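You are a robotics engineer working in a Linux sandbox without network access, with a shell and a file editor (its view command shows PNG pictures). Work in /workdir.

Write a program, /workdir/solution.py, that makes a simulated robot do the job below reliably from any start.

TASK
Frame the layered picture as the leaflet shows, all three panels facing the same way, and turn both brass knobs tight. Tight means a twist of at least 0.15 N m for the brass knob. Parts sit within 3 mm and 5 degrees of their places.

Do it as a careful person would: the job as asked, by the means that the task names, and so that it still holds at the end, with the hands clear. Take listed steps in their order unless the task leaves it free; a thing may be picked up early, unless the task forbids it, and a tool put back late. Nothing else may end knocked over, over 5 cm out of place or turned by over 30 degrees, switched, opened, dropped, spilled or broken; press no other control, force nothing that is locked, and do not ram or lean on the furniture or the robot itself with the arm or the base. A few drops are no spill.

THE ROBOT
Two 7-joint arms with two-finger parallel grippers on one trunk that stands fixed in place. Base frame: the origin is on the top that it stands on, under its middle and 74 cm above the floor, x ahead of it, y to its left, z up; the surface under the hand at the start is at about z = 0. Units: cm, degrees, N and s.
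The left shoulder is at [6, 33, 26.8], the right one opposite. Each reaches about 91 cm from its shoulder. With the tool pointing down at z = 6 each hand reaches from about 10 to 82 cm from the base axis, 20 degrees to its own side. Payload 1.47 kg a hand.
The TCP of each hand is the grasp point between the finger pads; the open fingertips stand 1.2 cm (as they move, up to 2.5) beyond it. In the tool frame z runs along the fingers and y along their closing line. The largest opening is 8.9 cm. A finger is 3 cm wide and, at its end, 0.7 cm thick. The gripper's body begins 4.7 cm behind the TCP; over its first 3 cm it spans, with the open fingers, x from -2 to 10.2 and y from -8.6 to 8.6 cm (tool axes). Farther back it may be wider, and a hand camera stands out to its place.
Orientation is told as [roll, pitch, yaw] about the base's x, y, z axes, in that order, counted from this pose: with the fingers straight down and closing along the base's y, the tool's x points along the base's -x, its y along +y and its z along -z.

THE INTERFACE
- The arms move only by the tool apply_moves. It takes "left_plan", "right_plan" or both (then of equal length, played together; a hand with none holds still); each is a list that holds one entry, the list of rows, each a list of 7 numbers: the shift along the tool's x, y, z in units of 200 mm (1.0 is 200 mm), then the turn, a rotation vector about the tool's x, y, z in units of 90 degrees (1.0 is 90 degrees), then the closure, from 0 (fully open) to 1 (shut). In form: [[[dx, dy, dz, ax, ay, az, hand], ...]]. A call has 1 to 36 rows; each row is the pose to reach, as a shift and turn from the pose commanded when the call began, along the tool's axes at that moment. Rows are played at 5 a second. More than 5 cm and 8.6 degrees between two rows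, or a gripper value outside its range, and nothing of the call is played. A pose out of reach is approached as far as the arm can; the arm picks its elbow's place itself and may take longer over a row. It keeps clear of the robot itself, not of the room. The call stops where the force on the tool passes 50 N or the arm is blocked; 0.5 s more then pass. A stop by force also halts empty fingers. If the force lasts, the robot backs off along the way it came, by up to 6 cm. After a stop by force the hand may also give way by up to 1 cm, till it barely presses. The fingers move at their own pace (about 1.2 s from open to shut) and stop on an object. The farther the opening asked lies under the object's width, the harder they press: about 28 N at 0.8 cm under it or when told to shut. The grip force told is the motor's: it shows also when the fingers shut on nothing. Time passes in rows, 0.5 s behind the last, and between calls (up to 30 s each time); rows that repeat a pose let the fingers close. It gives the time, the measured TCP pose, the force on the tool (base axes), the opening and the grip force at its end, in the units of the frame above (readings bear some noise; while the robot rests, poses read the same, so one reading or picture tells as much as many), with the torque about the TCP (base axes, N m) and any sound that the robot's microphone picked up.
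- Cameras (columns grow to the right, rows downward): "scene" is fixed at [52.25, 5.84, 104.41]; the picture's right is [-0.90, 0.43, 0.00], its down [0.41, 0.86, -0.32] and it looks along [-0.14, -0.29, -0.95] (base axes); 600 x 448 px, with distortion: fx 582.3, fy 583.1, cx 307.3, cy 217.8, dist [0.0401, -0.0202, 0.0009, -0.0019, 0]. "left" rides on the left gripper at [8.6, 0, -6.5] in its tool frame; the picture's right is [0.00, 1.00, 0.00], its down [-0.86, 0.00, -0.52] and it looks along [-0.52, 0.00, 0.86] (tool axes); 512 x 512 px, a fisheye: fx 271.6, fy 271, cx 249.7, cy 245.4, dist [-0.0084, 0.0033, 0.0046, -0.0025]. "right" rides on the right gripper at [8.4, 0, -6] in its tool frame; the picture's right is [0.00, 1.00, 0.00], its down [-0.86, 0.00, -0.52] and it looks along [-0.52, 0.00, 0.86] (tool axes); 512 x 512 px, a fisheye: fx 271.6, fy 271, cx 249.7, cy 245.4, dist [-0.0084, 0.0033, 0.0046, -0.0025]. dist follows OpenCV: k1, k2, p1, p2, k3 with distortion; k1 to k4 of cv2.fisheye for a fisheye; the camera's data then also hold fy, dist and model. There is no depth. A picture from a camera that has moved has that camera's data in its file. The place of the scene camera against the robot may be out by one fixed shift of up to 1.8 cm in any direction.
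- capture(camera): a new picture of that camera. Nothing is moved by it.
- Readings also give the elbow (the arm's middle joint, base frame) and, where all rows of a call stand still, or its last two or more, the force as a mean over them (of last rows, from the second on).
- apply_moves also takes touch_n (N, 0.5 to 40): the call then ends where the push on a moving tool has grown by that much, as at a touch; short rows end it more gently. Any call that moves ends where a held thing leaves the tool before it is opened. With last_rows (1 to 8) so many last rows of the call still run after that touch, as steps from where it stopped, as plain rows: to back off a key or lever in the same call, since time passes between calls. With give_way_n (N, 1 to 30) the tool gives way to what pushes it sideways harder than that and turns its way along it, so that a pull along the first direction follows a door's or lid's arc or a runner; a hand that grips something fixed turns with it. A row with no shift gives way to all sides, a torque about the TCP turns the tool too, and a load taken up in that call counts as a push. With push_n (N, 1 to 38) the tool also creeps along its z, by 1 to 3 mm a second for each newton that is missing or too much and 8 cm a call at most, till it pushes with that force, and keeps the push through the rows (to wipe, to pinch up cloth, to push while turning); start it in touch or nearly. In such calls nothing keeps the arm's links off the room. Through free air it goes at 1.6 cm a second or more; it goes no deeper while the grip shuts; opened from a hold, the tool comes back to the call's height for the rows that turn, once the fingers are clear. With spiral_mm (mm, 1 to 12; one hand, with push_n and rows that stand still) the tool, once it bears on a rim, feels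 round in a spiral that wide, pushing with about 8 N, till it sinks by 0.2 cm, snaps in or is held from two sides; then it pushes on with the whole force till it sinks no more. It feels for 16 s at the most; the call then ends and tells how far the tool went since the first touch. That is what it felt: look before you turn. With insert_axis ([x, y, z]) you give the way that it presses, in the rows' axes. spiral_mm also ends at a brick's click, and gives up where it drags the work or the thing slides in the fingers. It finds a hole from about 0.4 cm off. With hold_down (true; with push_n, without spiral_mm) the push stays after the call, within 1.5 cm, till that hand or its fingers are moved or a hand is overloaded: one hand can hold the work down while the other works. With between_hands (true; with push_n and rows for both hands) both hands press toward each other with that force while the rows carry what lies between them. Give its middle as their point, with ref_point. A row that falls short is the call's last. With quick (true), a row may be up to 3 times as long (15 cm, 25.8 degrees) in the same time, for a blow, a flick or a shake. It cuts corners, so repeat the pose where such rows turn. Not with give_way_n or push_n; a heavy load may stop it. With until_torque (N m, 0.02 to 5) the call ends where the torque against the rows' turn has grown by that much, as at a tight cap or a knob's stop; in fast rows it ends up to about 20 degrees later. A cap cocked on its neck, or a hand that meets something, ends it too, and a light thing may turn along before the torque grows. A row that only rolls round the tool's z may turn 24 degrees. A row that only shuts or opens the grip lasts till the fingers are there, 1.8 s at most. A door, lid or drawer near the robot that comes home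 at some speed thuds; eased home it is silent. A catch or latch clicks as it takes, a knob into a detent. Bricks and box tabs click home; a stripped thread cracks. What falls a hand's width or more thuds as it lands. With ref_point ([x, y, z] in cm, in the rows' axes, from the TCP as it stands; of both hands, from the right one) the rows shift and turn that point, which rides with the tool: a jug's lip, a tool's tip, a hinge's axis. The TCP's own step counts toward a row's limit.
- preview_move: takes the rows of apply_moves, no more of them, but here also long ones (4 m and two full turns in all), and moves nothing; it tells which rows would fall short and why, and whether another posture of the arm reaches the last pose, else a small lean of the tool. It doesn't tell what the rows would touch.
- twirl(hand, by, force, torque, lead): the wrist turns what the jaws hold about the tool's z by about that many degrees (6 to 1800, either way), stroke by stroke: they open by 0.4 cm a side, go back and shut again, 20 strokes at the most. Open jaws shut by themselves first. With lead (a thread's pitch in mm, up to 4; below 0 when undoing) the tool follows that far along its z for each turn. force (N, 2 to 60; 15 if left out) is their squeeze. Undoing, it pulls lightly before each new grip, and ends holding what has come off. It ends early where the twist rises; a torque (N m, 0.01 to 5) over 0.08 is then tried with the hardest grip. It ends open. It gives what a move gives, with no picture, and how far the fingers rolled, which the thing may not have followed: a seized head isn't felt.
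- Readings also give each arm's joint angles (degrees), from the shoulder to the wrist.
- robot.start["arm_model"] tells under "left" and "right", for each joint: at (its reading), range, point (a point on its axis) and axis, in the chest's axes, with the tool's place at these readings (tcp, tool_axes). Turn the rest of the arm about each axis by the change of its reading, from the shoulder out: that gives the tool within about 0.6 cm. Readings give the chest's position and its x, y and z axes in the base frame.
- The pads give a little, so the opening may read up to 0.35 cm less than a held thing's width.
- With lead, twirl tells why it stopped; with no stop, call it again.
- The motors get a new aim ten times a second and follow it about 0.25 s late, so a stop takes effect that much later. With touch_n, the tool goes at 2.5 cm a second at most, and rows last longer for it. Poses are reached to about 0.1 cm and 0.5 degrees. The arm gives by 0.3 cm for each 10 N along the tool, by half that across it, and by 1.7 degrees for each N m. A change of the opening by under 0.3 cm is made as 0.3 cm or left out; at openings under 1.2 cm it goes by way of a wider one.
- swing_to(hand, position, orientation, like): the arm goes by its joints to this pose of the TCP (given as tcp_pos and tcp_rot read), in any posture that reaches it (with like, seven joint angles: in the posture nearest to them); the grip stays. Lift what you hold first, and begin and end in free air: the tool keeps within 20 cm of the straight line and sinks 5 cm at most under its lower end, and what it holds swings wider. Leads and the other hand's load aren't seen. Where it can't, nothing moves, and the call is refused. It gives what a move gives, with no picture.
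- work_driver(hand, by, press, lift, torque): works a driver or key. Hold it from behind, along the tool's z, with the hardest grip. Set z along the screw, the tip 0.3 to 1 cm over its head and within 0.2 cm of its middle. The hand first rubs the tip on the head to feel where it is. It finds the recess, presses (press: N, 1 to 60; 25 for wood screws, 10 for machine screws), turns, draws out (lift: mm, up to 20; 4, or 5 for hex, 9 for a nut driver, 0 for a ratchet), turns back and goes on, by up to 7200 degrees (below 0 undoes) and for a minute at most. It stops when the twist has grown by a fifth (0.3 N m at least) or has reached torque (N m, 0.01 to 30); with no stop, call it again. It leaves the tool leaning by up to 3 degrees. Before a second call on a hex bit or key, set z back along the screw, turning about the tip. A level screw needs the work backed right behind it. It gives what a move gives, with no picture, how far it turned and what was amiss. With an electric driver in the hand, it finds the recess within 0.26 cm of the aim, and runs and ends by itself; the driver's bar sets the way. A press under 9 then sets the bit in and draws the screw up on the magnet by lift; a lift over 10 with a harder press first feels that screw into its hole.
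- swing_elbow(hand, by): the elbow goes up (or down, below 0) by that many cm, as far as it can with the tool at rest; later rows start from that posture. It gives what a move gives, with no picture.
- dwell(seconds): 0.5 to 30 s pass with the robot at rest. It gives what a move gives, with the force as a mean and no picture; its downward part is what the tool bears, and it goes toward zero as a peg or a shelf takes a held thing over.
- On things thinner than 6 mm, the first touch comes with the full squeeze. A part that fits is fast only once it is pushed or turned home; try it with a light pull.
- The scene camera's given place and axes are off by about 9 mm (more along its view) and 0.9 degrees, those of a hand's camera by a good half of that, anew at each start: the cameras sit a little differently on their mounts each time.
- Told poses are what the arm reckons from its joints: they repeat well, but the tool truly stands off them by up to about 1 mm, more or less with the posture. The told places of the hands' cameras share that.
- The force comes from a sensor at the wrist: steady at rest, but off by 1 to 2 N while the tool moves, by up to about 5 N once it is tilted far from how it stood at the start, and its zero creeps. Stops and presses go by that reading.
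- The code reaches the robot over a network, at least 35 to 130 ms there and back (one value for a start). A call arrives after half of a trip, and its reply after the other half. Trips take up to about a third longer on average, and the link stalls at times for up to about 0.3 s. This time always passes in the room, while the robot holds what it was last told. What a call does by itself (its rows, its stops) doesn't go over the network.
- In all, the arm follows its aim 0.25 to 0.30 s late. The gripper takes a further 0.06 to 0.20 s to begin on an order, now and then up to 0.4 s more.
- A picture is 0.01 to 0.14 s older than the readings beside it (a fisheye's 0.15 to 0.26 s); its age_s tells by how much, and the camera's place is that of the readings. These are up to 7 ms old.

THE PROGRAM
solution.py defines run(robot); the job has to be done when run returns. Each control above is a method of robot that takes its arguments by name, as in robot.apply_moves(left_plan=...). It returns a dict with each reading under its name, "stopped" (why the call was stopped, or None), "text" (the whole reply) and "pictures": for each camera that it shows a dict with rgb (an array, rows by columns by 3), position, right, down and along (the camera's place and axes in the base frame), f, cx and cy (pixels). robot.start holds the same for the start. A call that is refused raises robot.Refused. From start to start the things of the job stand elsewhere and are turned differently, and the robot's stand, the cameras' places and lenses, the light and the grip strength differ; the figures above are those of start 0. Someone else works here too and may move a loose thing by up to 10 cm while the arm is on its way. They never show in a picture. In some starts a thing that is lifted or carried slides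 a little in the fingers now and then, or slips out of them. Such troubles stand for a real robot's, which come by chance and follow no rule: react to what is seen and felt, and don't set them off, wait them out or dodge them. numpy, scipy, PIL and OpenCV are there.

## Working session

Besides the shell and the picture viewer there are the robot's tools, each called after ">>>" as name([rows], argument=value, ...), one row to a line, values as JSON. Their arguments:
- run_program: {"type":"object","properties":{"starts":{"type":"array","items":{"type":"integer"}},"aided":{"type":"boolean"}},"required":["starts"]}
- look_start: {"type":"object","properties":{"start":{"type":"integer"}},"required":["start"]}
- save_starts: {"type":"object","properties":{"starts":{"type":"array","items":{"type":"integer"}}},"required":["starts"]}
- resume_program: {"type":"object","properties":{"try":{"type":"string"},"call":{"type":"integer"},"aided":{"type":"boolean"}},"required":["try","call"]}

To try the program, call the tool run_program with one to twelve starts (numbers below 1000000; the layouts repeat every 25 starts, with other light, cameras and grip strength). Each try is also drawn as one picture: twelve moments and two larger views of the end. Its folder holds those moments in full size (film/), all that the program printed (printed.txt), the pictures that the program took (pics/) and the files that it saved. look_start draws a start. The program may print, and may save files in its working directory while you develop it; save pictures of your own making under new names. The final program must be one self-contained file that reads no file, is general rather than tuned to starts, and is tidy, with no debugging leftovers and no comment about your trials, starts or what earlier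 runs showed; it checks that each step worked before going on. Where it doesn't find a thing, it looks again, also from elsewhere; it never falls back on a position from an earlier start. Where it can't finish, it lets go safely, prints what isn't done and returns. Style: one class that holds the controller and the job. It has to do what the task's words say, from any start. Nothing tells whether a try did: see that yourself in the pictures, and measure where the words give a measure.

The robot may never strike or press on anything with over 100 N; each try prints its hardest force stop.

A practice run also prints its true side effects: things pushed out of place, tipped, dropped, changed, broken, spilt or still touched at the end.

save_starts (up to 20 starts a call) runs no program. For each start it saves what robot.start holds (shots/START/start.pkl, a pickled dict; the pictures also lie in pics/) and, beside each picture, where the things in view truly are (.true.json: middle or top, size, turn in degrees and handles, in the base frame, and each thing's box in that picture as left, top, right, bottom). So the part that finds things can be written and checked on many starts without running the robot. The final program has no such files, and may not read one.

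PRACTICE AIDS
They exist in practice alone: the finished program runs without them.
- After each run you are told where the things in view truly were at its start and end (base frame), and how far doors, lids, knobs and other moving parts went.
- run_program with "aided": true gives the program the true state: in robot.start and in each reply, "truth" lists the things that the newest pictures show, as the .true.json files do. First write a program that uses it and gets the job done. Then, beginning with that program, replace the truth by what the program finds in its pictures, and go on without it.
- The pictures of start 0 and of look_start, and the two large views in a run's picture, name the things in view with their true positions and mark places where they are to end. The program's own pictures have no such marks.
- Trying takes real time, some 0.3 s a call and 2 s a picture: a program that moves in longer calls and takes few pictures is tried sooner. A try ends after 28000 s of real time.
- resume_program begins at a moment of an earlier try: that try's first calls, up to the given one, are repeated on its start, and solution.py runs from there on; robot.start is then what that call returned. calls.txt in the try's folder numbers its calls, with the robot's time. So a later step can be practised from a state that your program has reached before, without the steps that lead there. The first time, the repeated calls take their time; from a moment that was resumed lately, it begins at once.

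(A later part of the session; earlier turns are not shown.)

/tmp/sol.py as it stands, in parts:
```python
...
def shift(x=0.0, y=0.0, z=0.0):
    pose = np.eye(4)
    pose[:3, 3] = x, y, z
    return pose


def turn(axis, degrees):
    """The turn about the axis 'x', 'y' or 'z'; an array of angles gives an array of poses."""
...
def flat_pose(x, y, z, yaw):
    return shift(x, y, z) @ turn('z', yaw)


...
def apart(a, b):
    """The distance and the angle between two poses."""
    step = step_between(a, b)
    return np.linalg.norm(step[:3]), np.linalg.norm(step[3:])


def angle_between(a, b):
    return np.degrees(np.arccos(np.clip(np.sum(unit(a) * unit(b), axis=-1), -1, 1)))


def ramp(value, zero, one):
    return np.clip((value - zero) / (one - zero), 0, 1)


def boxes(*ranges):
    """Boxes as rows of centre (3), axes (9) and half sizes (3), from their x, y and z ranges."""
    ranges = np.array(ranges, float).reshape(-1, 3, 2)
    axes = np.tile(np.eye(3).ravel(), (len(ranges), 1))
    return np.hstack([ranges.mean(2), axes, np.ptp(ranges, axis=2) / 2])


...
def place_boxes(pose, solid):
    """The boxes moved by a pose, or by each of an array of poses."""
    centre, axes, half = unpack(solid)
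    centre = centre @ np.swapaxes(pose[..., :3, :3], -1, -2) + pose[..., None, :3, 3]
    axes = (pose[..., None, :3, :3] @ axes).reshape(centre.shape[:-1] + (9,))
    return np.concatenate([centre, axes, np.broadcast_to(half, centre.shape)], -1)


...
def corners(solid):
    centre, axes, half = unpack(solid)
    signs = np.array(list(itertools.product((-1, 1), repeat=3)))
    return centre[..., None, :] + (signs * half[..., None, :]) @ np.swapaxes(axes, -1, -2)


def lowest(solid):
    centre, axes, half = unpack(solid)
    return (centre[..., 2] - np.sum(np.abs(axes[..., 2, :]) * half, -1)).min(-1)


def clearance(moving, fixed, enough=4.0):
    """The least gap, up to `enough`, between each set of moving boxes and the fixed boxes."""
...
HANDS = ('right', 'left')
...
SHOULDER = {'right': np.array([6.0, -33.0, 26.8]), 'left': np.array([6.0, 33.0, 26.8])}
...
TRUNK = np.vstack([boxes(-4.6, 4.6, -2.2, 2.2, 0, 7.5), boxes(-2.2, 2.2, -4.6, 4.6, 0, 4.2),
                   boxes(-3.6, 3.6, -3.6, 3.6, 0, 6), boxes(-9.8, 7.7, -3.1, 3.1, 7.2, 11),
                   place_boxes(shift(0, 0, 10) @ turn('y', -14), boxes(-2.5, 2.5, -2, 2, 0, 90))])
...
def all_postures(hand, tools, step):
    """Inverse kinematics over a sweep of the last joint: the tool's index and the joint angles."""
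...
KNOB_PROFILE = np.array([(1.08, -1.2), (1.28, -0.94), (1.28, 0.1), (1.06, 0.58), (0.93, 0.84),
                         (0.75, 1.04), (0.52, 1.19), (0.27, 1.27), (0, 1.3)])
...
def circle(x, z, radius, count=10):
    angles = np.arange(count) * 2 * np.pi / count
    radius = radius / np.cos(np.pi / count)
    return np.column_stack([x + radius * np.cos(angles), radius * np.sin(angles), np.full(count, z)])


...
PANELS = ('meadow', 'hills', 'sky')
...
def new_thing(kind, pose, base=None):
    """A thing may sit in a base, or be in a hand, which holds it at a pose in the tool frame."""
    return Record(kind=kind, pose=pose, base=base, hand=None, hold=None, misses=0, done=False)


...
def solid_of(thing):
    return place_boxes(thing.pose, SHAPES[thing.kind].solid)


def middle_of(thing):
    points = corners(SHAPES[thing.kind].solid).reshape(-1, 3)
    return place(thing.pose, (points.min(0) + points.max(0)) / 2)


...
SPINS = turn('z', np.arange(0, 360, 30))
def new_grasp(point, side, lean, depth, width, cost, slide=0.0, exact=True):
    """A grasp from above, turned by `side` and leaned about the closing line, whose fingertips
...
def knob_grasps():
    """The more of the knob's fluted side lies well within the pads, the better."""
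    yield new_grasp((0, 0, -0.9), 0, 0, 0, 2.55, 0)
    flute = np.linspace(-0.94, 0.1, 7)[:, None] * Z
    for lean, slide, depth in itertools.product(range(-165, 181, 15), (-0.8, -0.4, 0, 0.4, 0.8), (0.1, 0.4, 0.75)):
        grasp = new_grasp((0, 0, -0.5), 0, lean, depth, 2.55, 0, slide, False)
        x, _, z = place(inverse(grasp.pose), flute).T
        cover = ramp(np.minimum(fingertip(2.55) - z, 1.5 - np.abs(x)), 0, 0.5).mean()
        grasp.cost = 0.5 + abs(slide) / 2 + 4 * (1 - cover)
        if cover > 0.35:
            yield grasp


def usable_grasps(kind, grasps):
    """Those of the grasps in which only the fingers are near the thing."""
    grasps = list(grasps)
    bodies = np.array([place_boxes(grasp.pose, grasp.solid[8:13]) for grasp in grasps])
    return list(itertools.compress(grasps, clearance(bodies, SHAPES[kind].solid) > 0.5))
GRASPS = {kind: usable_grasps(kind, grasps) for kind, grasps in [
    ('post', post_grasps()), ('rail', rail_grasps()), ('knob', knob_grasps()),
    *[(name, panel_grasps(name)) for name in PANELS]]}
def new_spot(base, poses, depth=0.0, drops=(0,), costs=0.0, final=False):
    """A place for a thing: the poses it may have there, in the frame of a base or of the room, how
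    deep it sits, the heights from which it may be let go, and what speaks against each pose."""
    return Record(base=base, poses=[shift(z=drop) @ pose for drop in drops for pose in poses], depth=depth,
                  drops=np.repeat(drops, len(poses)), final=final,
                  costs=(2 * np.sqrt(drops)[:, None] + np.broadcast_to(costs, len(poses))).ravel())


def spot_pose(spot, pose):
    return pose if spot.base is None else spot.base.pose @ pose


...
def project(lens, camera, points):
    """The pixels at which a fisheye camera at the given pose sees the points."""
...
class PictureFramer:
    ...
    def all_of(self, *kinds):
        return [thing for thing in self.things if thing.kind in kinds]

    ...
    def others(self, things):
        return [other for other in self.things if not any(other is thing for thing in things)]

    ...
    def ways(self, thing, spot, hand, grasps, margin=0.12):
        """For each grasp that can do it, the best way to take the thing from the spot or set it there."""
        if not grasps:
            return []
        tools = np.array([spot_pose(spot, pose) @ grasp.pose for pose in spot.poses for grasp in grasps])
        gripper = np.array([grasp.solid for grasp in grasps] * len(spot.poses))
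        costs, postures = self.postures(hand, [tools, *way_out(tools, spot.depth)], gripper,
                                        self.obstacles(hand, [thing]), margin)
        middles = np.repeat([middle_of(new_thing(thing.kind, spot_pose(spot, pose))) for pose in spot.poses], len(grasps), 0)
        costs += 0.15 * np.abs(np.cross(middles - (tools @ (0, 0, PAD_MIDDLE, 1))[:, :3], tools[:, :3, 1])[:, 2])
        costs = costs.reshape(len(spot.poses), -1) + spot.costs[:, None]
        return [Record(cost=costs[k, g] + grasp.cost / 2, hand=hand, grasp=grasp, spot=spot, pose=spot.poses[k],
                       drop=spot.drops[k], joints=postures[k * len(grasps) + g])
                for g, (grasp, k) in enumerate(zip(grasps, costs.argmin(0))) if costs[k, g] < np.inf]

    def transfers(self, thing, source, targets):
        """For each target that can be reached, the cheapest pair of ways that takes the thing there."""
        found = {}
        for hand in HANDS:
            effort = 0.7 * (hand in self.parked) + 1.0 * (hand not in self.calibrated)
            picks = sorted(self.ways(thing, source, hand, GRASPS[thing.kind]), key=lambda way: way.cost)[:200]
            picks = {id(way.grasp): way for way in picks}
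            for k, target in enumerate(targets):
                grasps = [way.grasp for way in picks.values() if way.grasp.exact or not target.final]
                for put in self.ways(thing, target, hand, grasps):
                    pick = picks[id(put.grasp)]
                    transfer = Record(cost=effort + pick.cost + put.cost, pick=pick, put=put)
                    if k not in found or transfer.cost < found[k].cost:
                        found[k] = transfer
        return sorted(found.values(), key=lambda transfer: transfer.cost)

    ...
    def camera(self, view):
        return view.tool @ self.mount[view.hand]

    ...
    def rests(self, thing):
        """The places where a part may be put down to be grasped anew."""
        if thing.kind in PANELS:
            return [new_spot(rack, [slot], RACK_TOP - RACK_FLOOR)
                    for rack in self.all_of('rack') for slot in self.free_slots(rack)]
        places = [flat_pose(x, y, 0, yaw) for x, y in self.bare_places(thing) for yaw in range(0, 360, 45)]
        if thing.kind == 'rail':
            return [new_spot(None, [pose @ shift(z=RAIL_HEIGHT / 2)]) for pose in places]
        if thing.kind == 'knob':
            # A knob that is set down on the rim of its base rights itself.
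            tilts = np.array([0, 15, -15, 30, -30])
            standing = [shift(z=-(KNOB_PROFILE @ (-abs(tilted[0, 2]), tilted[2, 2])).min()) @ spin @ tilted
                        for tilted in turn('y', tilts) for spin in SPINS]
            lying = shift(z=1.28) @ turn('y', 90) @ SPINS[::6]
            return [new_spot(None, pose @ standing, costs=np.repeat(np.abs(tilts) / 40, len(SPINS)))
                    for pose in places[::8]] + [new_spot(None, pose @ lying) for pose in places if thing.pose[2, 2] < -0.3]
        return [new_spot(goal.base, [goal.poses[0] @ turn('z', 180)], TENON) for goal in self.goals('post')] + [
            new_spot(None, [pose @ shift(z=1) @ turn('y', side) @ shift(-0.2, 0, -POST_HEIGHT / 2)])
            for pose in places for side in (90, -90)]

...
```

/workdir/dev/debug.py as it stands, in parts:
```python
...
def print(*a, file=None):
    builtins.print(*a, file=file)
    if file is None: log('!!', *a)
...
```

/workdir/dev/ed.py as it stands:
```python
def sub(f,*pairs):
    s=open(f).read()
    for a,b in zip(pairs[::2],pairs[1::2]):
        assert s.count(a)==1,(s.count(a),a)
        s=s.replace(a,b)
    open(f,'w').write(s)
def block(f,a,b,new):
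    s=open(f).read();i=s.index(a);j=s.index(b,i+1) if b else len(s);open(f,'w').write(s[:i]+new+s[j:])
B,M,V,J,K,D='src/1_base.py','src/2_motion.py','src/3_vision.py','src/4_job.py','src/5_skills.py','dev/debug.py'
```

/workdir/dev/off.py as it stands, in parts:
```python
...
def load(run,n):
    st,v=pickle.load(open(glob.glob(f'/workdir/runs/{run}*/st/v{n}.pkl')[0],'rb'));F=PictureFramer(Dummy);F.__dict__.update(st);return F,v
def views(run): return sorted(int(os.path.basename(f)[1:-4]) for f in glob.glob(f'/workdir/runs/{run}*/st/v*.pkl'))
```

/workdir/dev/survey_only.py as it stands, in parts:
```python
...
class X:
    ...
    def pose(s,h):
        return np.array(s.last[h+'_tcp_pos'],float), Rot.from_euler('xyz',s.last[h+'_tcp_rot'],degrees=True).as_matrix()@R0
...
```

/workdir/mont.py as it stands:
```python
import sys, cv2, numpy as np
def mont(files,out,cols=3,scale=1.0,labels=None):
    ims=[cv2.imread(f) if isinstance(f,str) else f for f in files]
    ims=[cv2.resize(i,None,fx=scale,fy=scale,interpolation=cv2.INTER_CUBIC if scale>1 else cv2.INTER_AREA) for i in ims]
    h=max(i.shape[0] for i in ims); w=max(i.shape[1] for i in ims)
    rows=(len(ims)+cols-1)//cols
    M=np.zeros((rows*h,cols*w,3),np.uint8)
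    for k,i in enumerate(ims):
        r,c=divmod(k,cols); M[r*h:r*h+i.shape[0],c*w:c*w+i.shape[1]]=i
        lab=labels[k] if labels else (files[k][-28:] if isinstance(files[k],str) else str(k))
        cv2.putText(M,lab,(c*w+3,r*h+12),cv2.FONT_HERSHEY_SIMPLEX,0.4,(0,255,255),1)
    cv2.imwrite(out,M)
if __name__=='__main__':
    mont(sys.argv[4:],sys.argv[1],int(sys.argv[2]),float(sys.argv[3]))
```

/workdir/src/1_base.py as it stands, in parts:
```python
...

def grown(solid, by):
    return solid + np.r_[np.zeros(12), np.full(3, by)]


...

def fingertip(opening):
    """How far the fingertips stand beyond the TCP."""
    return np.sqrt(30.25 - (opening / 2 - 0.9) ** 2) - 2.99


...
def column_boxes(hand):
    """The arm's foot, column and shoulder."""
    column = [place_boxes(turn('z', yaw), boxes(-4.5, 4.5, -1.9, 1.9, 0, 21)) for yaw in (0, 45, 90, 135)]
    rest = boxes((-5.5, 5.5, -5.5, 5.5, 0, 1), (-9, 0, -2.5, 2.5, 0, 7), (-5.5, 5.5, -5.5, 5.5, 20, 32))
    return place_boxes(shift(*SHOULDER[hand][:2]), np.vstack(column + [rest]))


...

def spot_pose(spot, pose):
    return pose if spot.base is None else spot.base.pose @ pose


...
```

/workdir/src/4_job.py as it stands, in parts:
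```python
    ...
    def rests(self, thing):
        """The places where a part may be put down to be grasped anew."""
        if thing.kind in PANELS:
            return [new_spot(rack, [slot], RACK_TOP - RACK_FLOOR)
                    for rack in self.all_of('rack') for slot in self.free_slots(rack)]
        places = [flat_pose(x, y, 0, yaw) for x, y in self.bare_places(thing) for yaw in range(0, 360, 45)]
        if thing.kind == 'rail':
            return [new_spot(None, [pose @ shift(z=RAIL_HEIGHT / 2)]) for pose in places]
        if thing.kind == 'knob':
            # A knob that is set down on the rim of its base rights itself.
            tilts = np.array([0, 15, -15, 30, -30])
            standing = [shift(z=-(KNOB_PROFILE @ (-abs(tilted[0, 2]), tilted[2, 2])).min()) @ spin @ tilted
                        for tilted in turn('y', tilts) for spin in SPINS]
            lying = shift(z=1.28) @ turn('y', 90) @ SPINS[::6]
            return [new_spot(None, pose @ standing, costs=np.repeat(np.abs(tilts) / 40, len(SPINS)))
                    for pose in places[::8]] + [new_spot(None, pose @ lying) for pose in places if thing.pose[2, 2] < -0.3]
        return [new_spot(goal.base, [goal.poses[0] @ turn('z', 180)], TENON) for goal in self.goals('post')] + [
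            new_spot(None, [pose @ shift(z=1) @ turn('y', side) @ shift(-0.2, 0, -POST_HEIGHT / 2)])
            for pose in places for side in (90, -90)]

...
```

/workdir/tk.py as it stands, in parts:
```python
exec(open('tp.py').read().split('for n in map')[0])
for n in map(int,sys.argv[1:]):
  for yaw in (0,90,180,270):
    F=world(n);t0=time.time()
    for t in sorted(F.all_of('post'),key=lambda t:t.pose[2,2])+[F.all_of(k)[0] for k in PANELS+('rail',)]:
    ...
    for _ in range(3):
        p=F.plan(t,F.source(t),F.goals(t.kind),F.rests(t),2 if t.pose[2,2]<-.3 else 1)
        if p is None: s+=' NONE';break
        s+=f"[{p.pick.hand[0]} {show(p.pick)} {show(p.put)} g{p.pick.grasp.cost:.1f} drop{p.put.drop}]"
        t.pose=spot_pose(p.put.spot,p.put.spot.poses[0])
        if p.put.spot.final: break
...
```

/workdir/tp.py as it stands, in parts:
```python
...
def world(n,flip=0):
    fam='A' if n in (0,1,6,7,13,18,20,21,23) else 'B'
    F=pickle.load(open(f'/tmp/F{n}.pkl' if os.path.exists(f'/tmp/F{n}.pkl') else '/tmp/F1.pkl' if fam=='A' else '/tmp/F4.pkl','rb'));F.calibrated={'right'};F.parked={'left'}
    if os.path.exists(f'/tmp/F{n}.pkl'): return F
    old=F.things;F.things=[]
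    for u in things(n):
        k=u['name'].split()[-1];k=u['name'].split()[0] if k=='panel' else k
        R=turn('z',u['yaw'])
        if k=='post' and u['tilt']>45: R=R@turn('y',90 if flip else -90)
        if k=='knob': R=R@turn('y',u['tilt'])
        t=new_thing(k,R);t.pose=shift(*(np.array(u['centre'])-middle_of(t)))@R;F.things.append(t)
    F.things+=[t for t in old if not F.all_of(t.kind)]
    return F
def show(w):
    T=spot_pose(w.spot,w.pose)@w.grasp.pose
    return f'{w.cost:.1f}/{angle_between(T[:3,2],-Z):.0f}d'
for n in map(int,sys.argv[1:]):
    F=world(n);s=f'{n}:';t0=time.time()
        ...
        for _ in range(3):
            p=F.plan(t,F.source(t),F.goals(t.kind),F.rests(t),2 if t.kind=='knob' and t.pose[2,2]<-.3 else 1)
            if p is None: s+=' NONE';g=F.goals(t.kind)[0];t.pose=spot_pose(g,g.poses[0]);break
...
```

View /workdir/v/a.png

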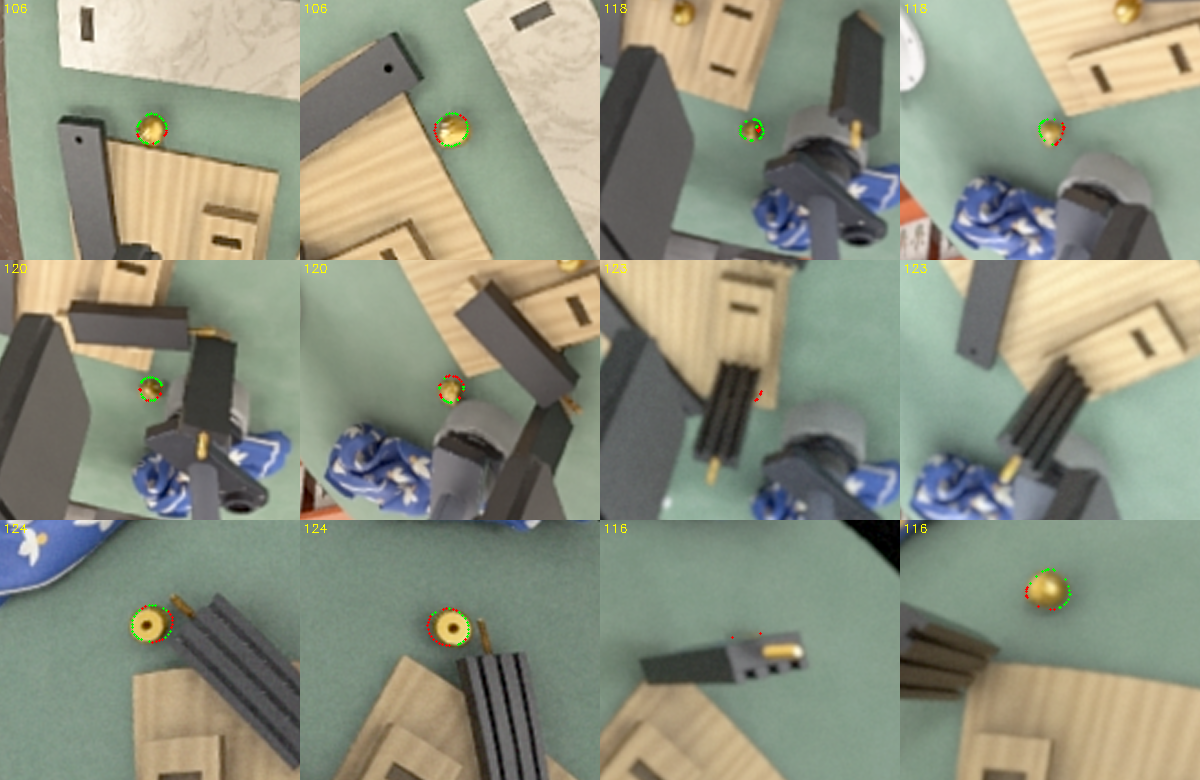

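```bash
cd /workdir && python3 - <<'E'
exec(open('/workdir/dev/ed.py').read())
sub(B,"""        if cover > 0.35:
            yield grasp
""","""        if cover > 0.35:
            yield grasp
    # In a tight corner it is taken like a ball, from any side.
    for tilt, lean, depth in itertools.product((-60, -30, 30, 60, 90), range(-165, 181, 15), (0.4, 0.8)):
        grasp = new_grasp((0, 0, 0), 0, lean, depth, 2.75, 6 - depth, -0.7 * np.sin(np.radians(2 * lean)), False)
        grasp.pose = shift(z=-0.15) @ turn('x', tilt) @ grasp.pose
        yield grasp
""")
block(M,"    def transfers",None,'''    def transfers(self, thing, source, targets, grasps):
        """For each target that can be reached, the cheapest pair of ways that takes the thing there."""
        found = {}
        for hand in HANDS:
            effort = 0.7 * (hand in self.parked) + 1.0 * (hand not in self.calibrated)
            picks = sorted(self.ways(thing, source, hand, grasps), key=lambda way: way.cost)[:200]
            picks = {id(way.grasp): way for way in picks}
            for k, target in enumerate(targets):
                for put in self.ways(thing, target, hand, [way.grasp for way in picks.values()]):
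                    pick = picks[id(put.grasp)]
                    doubt = sum(ramp(np.dot(apart(grasp.pose, put.grasp.pose), (10, 1)), 40, 0) for grasp in thing.failed)
                    transfer = Record(cost=effort + pick.cost + put.cost + doubt, pick=pick, put=put)
                    if k not in found or transfer.cost < found[k].cost:
                        found[k] = transfer
        return sorted(found.values(), key=lambda transfer: transfer.cost)

    def plan(self, thing):
        """The transfer that takes the thing to its goal, or else to a rest from which it can go on."""
        grasps, source, goals = GRASPS[thing.kind], self.source(thing), self.goals(thing.kind)
        exact = [grasp for grasp in grasps if grasp.exact]
        options = self.transfers(thing, source, goals, exact)[:1]
        if not options or options[0].cost > 6:
            for transfer in self.transfers(thing, source, self.rests(thing), grasps)[:8]:
                onward = self.transfers(thing, transfer.put.spot, goals, exact)
                transfer.cost += 2.5 + (onward[0].cost if onward else 20)
                options.append(transfer)
        if not options:
            raise RuntimeError(f'no way was found to take hold of the {thing.kind}')
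        return min(options, key=lambda transfer: transfer.cost)

''')
sub(M,"""        if not grasps:
            return []
""","""        if not grasps or np.linalg.norm(spot_pose(spot, spot.poses[0])[:3, 3] - SHOULDER[hand]) > 100:
            return []
""")
sub(B,"hold=None, misses=0, done=False)","hold=None, misses=0, failed=[], done=False)")
sub(J,"""[new_spot(None, pose @ lying) for pose in places if thing.pose[2, 2] < -0.3]""","""[new_spot(None, pose @ lying) for pose in places[::8]]""",
"lying = shift(z=1.28) @ turn('y', 90) @ SPINS[::6]","lying = [shift(z=1.28) @ spin @ turn('y', side) for side in (90, -90) for spin in SPINS]")
sub('tp.py',"""    if os.path.exists(f'/tmp/F{n}.pkl'): return F
""","""    for t in F.things: t.failed=[]
    if os.path.exists(f'/tmp/F{n}.pkl'): return F
""","def show","""def plan(F,t):
    try: return F.plan(t)
    except RuntimeError: return None
def show""","F.plan(t,F.source(t),F.goals(t.kind),F.rests(t),2 if t.kind=='knob' and t.pose[2,2]<-.3 else 1)","plan(F,t)")
sub('tk.py',"F.plan(t,F.source(t),F.goals(t.kind),F.rests(t),2 if t.pose[2,2]<-.3 else 1)","plan(F,t)","t.pose=spot_pose(p.put.spot,p.put.spot.poses[0])","t.pose=spot_pose(p.put.spot,p.put.spot.poses[0] if p.put.pose[2,2]>.5 else p.put.pose)")
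E
python3 - <<'E'
exec(open('/workdir/dev/off.py').read())
ly=shift(z=1.28)@turn('y',90)
for g in GRASPS['knob'][-48:]:
    a,k=max((lowest(place_boxes(ly@s@g.pose,g.solid)),k) for k,s in enumerate(SPINS[::6]));T=ly@SPINS[6*k]@g.pose
    if a>-.3: print(round(angle_between(T[:3,2],-Z)),f'{a:.2f} c{g.cost:.1f}',end=' | ')
E
timeout 580 python3 tk.py 6 16 18 20 24
```

```text
45 -0.14 c5.6 | 30 0.49 c5.6 | 30 0.14 c5.2 | 15 0.60 c5.6 | 15 0.21 c5.2 | 0 0.88 c5.6 | 0 0.48 c5.2 | 15 0.60 c5.6 | 15 0.21 c5.2 | 30 0.49 c5.6 | 30 0.14 c5.2 | 45 0.43 c5.6 | 45 0.15 c5.2 | 60 0.31 c5.6 | 60 0.11 c5.2 | 45 -0.14 c5.6 | 30 0.49 c5.6 | 30 0.14 c5.2 | 15 0.60 c5.6 | 15 0.21 c5.2 | 0 0.88 c5.6 | 0 0.48 c5.2 | 15 0.60 c5.6 | 15 0.21 c5.2 | 30 0.49 c5.6 | 30 0.14 c5.2 | 45 0.43 c5.6 | 45 0.15 c5.2 | 60 0.31 c5.6 | 60 0.11 c5.2 | 6 t90: picks 51/514 [r 2.1/0d 2.7/60d g1.9 drop0][r 0.7/0d 1.1/0d g0.0 drop0] 8s
6 t90: picks 65/514 [r 1.7/60d 2.1/0d g1.2 drop0][r 0.7/0d 1.1/0d g0.0 drop0] 9s
6 t90: picks 61/514 [r 3.2/45d 3.0/15d g2.3 drop0][r 0.7/0d 1.1/0d g0.0 drop0] 8s
6 t90: picks 41/514 [r 1.7/0d 0.8/0d g1.5 drop0][r 1.0/0d 2.7/60d g1.9 drop0][r 0.7/0d 1.1/0d g0.0 drop0] 21s
16 t90: picks 38/514 [r 2.0/45d 2.5/15d g1.7 drop0][r 0.7/0d 0.7/0d g0.0 drop0] 3s
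16 t90: picks 48/514 [r 1.8/60d 2.1/0d g1.2 drop0][r 0.7/0d 0.7/0d g0.0 drop0] 4s
16 t90: picks 44/514 [r 1.5/30d 1.4/30d g1.2 drop0][r 1.0/0d 2.5/60d g1.9 drop0][r 0.7/0d 0.7/0d g0.0 drop0] 11s
16 t90: picks 38/514 [r 1.6/45d 1.5/45d g1.3 drop0][r 1.0/0d 2.5/60d g1.9 drop0][r 0.7/0d 0.7/0d g0.0 drop0] 11s
18 t101: picks 23/514 [r 2.4/49d 2.0/60d g2.6 drop0][r 1.7/0d 2.4/60d g1.3 drop0][r 0.7/0d 0.8/0d g0.0 drop0] 17s
18 t101: picks 39/514 [r 2.3/19d 1.4/30d g1.2 drop0][r 2.7/0d 2.4/60d g1.3 drop0][r 0.7/0d 0.8/0d g0.0 drop0] 17s
18 t101: picks 31/514 [r 2.1/56d 2.5/15d g1.7 drop0][r 0.7/0d 0.8/0d g0.0 drop0] 5s
18 t101: picks 36/514 [r 2.4/11d 2.5/60d g1.9 drop0][r 0.7/0d 0.8/0d g0.0 drop0] 4s
20 t90: picks 3/514 [r 3.9/45d 3.4/45d g5.6 drop0][r 1.0/0d 2.6/60d g1.9 drop0][r 0.7/0d 0.7/0d g0.0 drop0] 11s
20 t90: picks 2/514 [r 3.8/45d 3.4/45d g5.6 drop0][r 1.0/0d 2.6/60d g1.9 drop0][r 0.7/0d 0.7/0d g0.0 drop0] 11s
20 t90: picks 2/514 [r 3.8/45d 3.4/45d g5.6 drop0][r 1.0/0d 2.6/60d g1.9 drop0][r 0.7/0d 0.7/0d g0.0 drop0] 11s
20 t90: picks 6/514 [r 3.2/15d 1.6/15d g1.7 drop0][r 1.0/0d 2.6/60d g1.9 drop0][r 0.7/0d 0.7/0d g0.0 drop0] 11s
24 t161: picks 43/514  NONE 1s
24 t161: picks 41/514  NONE 1s
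24 t161: picks 57/514 [r 1.5/56d 1.6/15d g1.7 drop0][r 0.7/0d 0.7/0d g1.3 drop0][r 1.0/0d 2.6/60d g1.9 drop0] 13s
24 t161: picks 56/514 [r 1.4/56d 1.6/15d g1.7 drop0][r 0.7/0d 0.7/0d g1.3 drop0][r 1.0/0d 2.6/60d g1.9 drop0] 13s
```

```bash
cd /workdir && python3 - <<'E'
exec(open('/workdir/dev/ed.py').read())
sub(B,"""    for tilt, lean, depth in itertools.product((-60, -30, 30, 60, 90), range(-165, 181, 15), (0.4, 0.8)):
        grasp = new_grasp((0, 0, 0), 0, lean, depth, 2.75, 6 - depth, -0.7 * np.sin(np.radians(2 * lean)), False)
""","""    for tilt, lean, slide in itertools.product((-60, -30, 30, 60, 90), range(-165, 181, 15), (-0.7, 0, 0.7)):
        grasp = new_grasp((0, 0, 0), 0, lean, 0.6 if slide else 0.8, 2.75, 5 + abs(slide), slide, False)
""","def spot_pose",'''def knob_spot(ground, tilt):
    """A place on the ground for a knob whose axis is to rest at this tilt. If it is set down
    somewhat askew, it settles by itself."""
    askew = np.array([0, 15, 30] * 2)
    poses = [ground @ shift(z=(KNOB_PROFILE @ (abs(tilted[0, 2]), -tilted[2, 2])).max()) @ spin @ tilted
             for tilted in turn('y', (tilt + askew) * np.repeat([1, -1], 3)) for spin in SPINS]
    return new_spot(None, poses, costs=np.repeat(askew / 40, len(SPINS)))


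def spot_pose''')
block(J,"            # A knob that is set down on the rim","        return [new_spot(goal.base, [goal","""            return [knob_spot(pose, tilt) for pose in places[::8] for tilt in (0, 90)]
""")
E
timeout 580 python3 tk.py 20 24; timeout 200 python3 tp.py 12
```

```text
20 t90: picks 1/634 [r 3.9/60d 3.8/60d g5.7 drop0][r 1.0/0d 2.6/60d g1.9 drop0][r 0.7/0d 0.7/0d g0.0 drop0] 19s
20 t90: picks 1/634 [r 3.9/60d 3.8/60d g5.7 drop0][r 1.0/0d 2.6/60d g1.9 drop0][r 0.7/0d 0.7/0d g0.0 drop0] 18s
20 t90: picks 2/634 [r 3.8/45d 3.7/45d g5.7 drop0][r 1.0/0d 2.6/60d g1.9 drop0][r 0.7/0d 0.7/0d g0.0 drop0] 19s
20 t90: picks 6/634 [r 3.2/15d 1.3/0d g1.7 drop0][r 1.6/15d 2.6/60d g1.9 drop0][r 0.7/0d 0.7/0d g0.0 drop0] 16s
24 t161: picks 43/634 [r 1.9/17d 1.9/60d g1.5 drop0][r 0.6/0d 0.9/0d g0.5 drop0][r 1.6/15d 2.6/60d g1.9 drop0] 16s
24 t161: picks 41/634 [r 1.2/64d 2.5/15d g1.3 drop0][r 0.5/0d 1.2/0d g0.6 drop0][r 0.5/0d 1.2/0d g0.6 drop0] 15s
24 t161: picks 55/634 [r 1.2/56d 1.1/0d g0.7 drop0][r 1.7/15d 2.6/60d g1.9 drop0][r 0.7/0d 0.7/0d g0.0 drop0] 13s
24 t161: picks 54/634 [r 1.2/56d 1.1/0d g0.7 drop0][r 1.7/15d 2.6/60d g1.9 drop0][r 0.7/0d 0.7/0d g0.0 drop0] 14s
12: po NONE po[r 0.2/15d 0.2/15d] me NONE hi[r 5.5/20d 2.8/20d] sk[r 1.2/10d 0.4/10d] ra[r 0.9/0d 0.2/0d] kn[r 1.7/0d 0.8/0d] kn[r 0.7/0d 0.8/0d] 5s
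```

```bash
cd /workdir && python3 - <<'E'
exec(open('/workdir/dev/ed.py').read())
sub('tp.py',"    return F\ndef plan","    for p in F.all_of(*PANELS): p.base,=F.all_of('rack')\n    return F\ndef plan")
exec(open('tp.py').read().split('for n in map')[0])
F=world(20)
for t in sorted(F.all_of('post'),key=lambda t:t.pose[2,2])+[F.all_of(k)[0] for k in PANELS+('rail',)]:
    g=F.goals(t.kind)[0];t.pose=spot_pose(g,g.poses[0]);t.done=True;t.base=g.base
t=min(F.all_of('knob'),key=lambda t:t.pose[0,3]);t.pose=flat_pose(5.4,5,1.26,92)@turn('y',90)
def dbg(F,t):
  src=F.source(t);G=GRASPS[t.kind]
  tools=np.array([spot_pose(src,p)@g.pose for p in src.poses for g in G]);gr=np.array([g.solid for g in G]*len(src.poses));S=place_boxes(tools,gr)
  ok=lowest(S)>.12;print('table',ok.sum())
  for name,o in [('trunk%d'%k,TRUNK[k:k+1]) for k in range(5)]+[(u.kind,solid_of(u)) for u in F.others([t])]:
    c=clearance(S,o)>.12
    if (ok&~c).any(): ok&=c;print(name,ok.sum())
  for h in HANDS:
    idx,_=all_postures(h,tools[ok],8);print(h,'ik',len(set(idx)),'ways',[show(w) for w in F.ways(t,src,h,G)][:12])
  print(np.unique(tools[ok][:,:3,2].round(1),axis=0)[:30].tolist())
dbg(F,t)
F=world(12);t=min(F.all_of('post'),key=lambda t:t.pose[2,2]);print(t.pose,[(u.kind,middle_of(u)) for u in F.things]);dbg(F,t)
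E
```

```text
table 262
trunk0 57
trunk1 10
trunk3 2
board 1
right ik 1 ways ['3.9/60d']
left ik 1 ways ['5.7/60d']
[[-0.7, -0.5, -0.5]]
[[ -0.     0.71   0.71  68.19]
 [ -0.    -0.71   0.71 -69.51]
 [  1.     0.     0.     1.6 ]
 [  0.     0.     0.     1.  ]] [('plinth', array([ 38.6, -42.5,   1.4])), ('post', array([ 73. , -64.7,   1.8])), ('post', array([ 63. , -51.8,   8.3])), ('rail', array([ 50.8, -74.9,   1.5])), ('meadow', array([ 15.7, -22.4,   3.7])), ('hills', array([ 12. , -26. ,   5.4])), ('sky', array([ 19.5, -18.8,   7.2])), ('knob', array([ 68. , -69.2,   2. ])), ('knob', array([ 56.7, -67. ,   2. ])), ('leaflet', array([46.4, -8.9, 13.3])), ('board', array([ 57.3, -65.1,   1.3])), ('rack', array([ 15.7, -22.4,   1.2]))]
table 39
board 29
right ik 0 ways []
left ik 0 ways []
[[-0.6, -0.6, -0.5], [-0.5, -0.5, -0.7], [-0.4, -0.4, -0.9], [-0.2, -0.2, -1.0], [-0.0, -0.0, -1.0], [0.2, 0.2, -1.0]]
```

```bash
cd /workdir && ls shots/12/pics; python3 - <<'E'
import json,cv2,glob
from mont import mont
out=[]
for f in sorted(glob.glob('shots/12/pics/*.true.json')):
    d=json.load(open(f));d=d if isinstance(d,list) else d.get('things',d)
    for u in d:
        if 'post' in u['name'] and u['tilt']>45:
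            print(f,u);im=cv2.imread(f.replace('.true.json','.png'));l,t,r,b=u['box'];cx,cy=(l+r)//2,(t+b)//2
            out.append(cv2.resize(im[max(cy-50,0):cy+50,max(cx-60,0):cx+60],None,fx=4,fy=4,interpolation=cv2.INTER_CUBIC))
mont(out,'v/a.png',3)
E
```

```text
000_left.json
000_left.png
000_left.true.json
000_right.json
000_right.png
000_right.true.json
000_scene.json
000_scene.png
000_scene.true.json
shots/12/pics/000_left.true.json {'name': 'frame post', 'centre': [73.0, -64.7, 1.8], 'size': [2.0, 4.6, 16.6], 'yaw': -135.0, 'tilt': 87, 'foot_top_z': [-0.1, 3.6], 'box': [11, 293, 48, 323]}
shots/12/pics/000_right.true.json {'name': 'frame post', 'centre': [73.0, -64.7, 1.8], 'size': [2.0, 4.6, 16.6], 'yaw': -135.0, 'tilt': 87, 'foot_top_z': [-0.1, 3.6], 'box': [156, 309, 201, 342]}
shots/12/pics/000_scene.true.json {'name': 'frame post', 'centre': [73.0, -64.7, 1.8], 'size': [2.0, 4.6, 16.6], 'yaw': -135.0, 'tilt': 87, 'foot_top_z': [-0.1, 3.6], 'box': [414, 311, 472, 397]}
```

View /workdir/v/a.png

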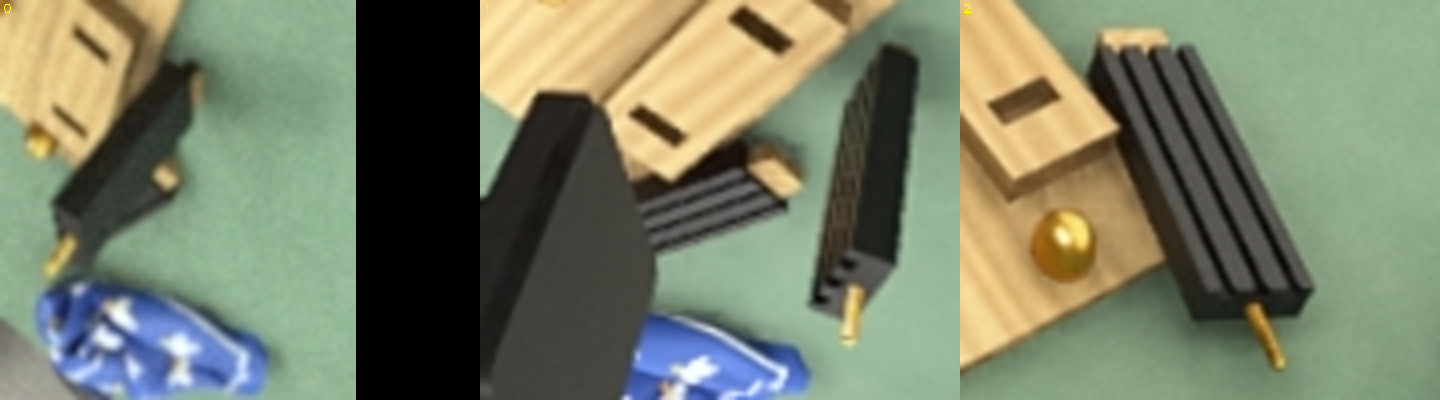

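```bash
cd /workdir && python3 - <<'E'
exec(open('dev/off.py').read())
c=[]
for n in views('017_start0'):
    F,v=load('017_start0',n)
    if v.hand not in F.calibrated: continue
    cam=F.camera(v);p=project(v.lens,cam,np.array([[1,1,4.]]))[0]
    if np.hypot(*(p-250))<190 and p[1]<330: c.append((np.linalg.norm(cam[:3,3]),n,cam[:3,3].round()))
c.sort(key=lambda a:a[0]);print(c[:12])
out=[]
for _,n,_ in c[:6]:
    F,v=load('017_start0',n);cam=F.camera(v);p=project(v.lens,cam,np.array([[1,0,5.]]))[0];s=1.8
    M=np.array([[s,0,230-s*p[0]],[0,s,200-s*p[1]]])
    im=cv2.warpAffine((255*(v.lens['rgb'][:,:,::-1]/255.)**.6).astype(np.uint8),M,(460,400),flags=cv2.INTER_CUBIC)
    for r,z in ((4.6,0),(4.6,4.2)):
        for q in project(v.lens,cam,circle(0,z,r,36))@M[:,:2].T+M[:,2]: cv2.circle(im,tuple(np.round(q).astype(int)),1,(0,0,255),-1)
    for q in project(v.lens,cam,corners(TRUNK[3:4])[0])@M[:,:2].T+M[:,2]: cv2.circle(im,tuple(np.round(q).astype(int)),2,(0,255,255),-1)
    out.append(im)
mont(out,'v/a.png',3)
E
```

```text
[(np.float64(36.33690475724924), 48, array([12., 14., 31.])), (np.float64(40.75304118408587), 45, array([30.,  3., 27.])), (np.float64(50.963795973179096), 246, array([ 35., -18.,  32.])), (np.float64(51.93253155407544), 210, array([40.,  9., 32.]))]
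```

View /workdir/v/a.png

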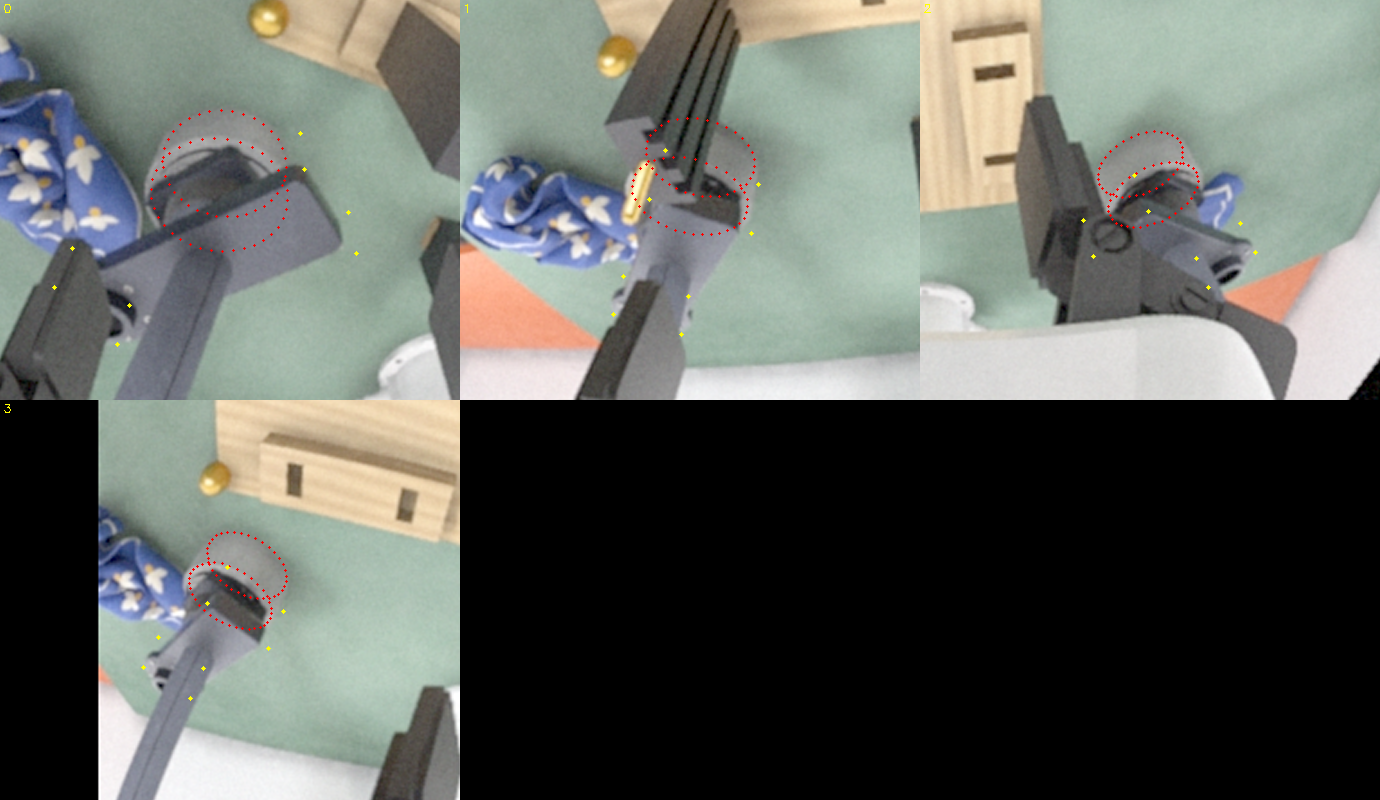

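```bash
cd /workdir && python3 - <<'E'
exec(open('/workdir/dev/ed.py').read())
block(B,"TRUNK = ","def fingertip",'''TRUNK = np.vstack([place_boxes(shift(-0.4), cylinder(4.85, 4.3)),
                   boxes((-4.6, 4, -2.2, 2.2, 4, 7.5), (-9.8, 7.2, -2.9, 2.9, 7.2, 11)),
                   place_boxes(shift(0, 0, 10) @ turn('y', -14), boxes(-2.5, 2.5, -2, 2, 0, 90))])


''')
sub(B,"def grown(",'''def cylinder(radius, height):
    """An upright cylinder, made up of boxes."""
    box = boxes(-0.92 * radius, 0.92 * radius, -0.39 * radius, 0.39 * radius, 0, height)
    return place_boxes(turn('z', np.arange(0, 180, 45)), box)[:, 0]


def grown(''',
"""    column = [place_boxes(turn('z', yaw), boxes(-4.5, 4.5, -1.9, 1.9, 0, 21)) for yaw in (0, 45, 90, 135)]
""","","np.vstack(column + [rest])","np.vstack([cylinder(4.9, 21), rest])",
"""    for tilt, lean, slide in itertools.product((-60, -30, 30, 60, 90), range(-165, 181, 15), (-0.7, 0, 0.7)):
        grasp = new_grasp((0, 0, 0), 0, lean, 0.6 if slide else 0.8, 2.75, 5 + abs(slide), slide, False)
""","""    for tilt, lean, (slide, depth) in itertools.product((-60, -30, 30, 60, 90), range(-165, 181, 15),
                                                        ((0, 0.8), (0, 0.35), (-0.7, 0.5), (0.7, 0.5))):
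        grasp = new_grasp((0, 0, 0), 0, lean, depth, 2.75, 7 + abs(slide) - 2 * depth, slide, False)
""")
E
timeout 580 python3 tk.py 20; cat > /tmp/d.py <<'E'
import json,glob,collections
c=collections.Counter()
for f in glob.glob('/workdir/shots/*/pics/*.true.json'):
    d=json.load(open(f));d=d if isinstance(d,list) else d.get('things',d)
    for u in d: c[u['name']]+=1
print(c)
E
python3 /tmp/d.py; python3 mont.py v/a.png 4 0.6 shots/{1,2,5,8,13,18,21,22,25,26,27,50}/pics/000_scene.png
```

```text
20 t90: picks 19/754 [r 2.6/45d 2.5/15d g2.9 drop0][r 0.7/0d 0.7/0d g0.0 drop0] 6s
20 t90: picks 4/754 [r 3.1/15d 2.3/45d g1.6 drop0][r 0.7/0d 0.7/0d g0.0 drop0] 5s
20 t90: picks 8/754 [r 1.7/45d 1.5/45d g1.3 drop0][r 1.0/0d 2.6/60d g1.9 drop0][r 0.7/0d 0.7/0d g0.0 drop0] 28s
20 t90: picks 14/754 [r 2.6/15d 0.9/0d g0.5 drop0][r 1.6/15d 2.6/60d g1.9 drop0][r 0.7/0d 0.7/0d g0.0 drop0] 25s
Counter({'frame post': 186, 'brass knob': 183, 'picture plinth': 93, 'frame rail': 93, 'meadow panel': 93, 'hills panel': 93, 'sky panel': 93, 'leaflet': 93, 'panel rack': 84, 'moulding board': 78})
```

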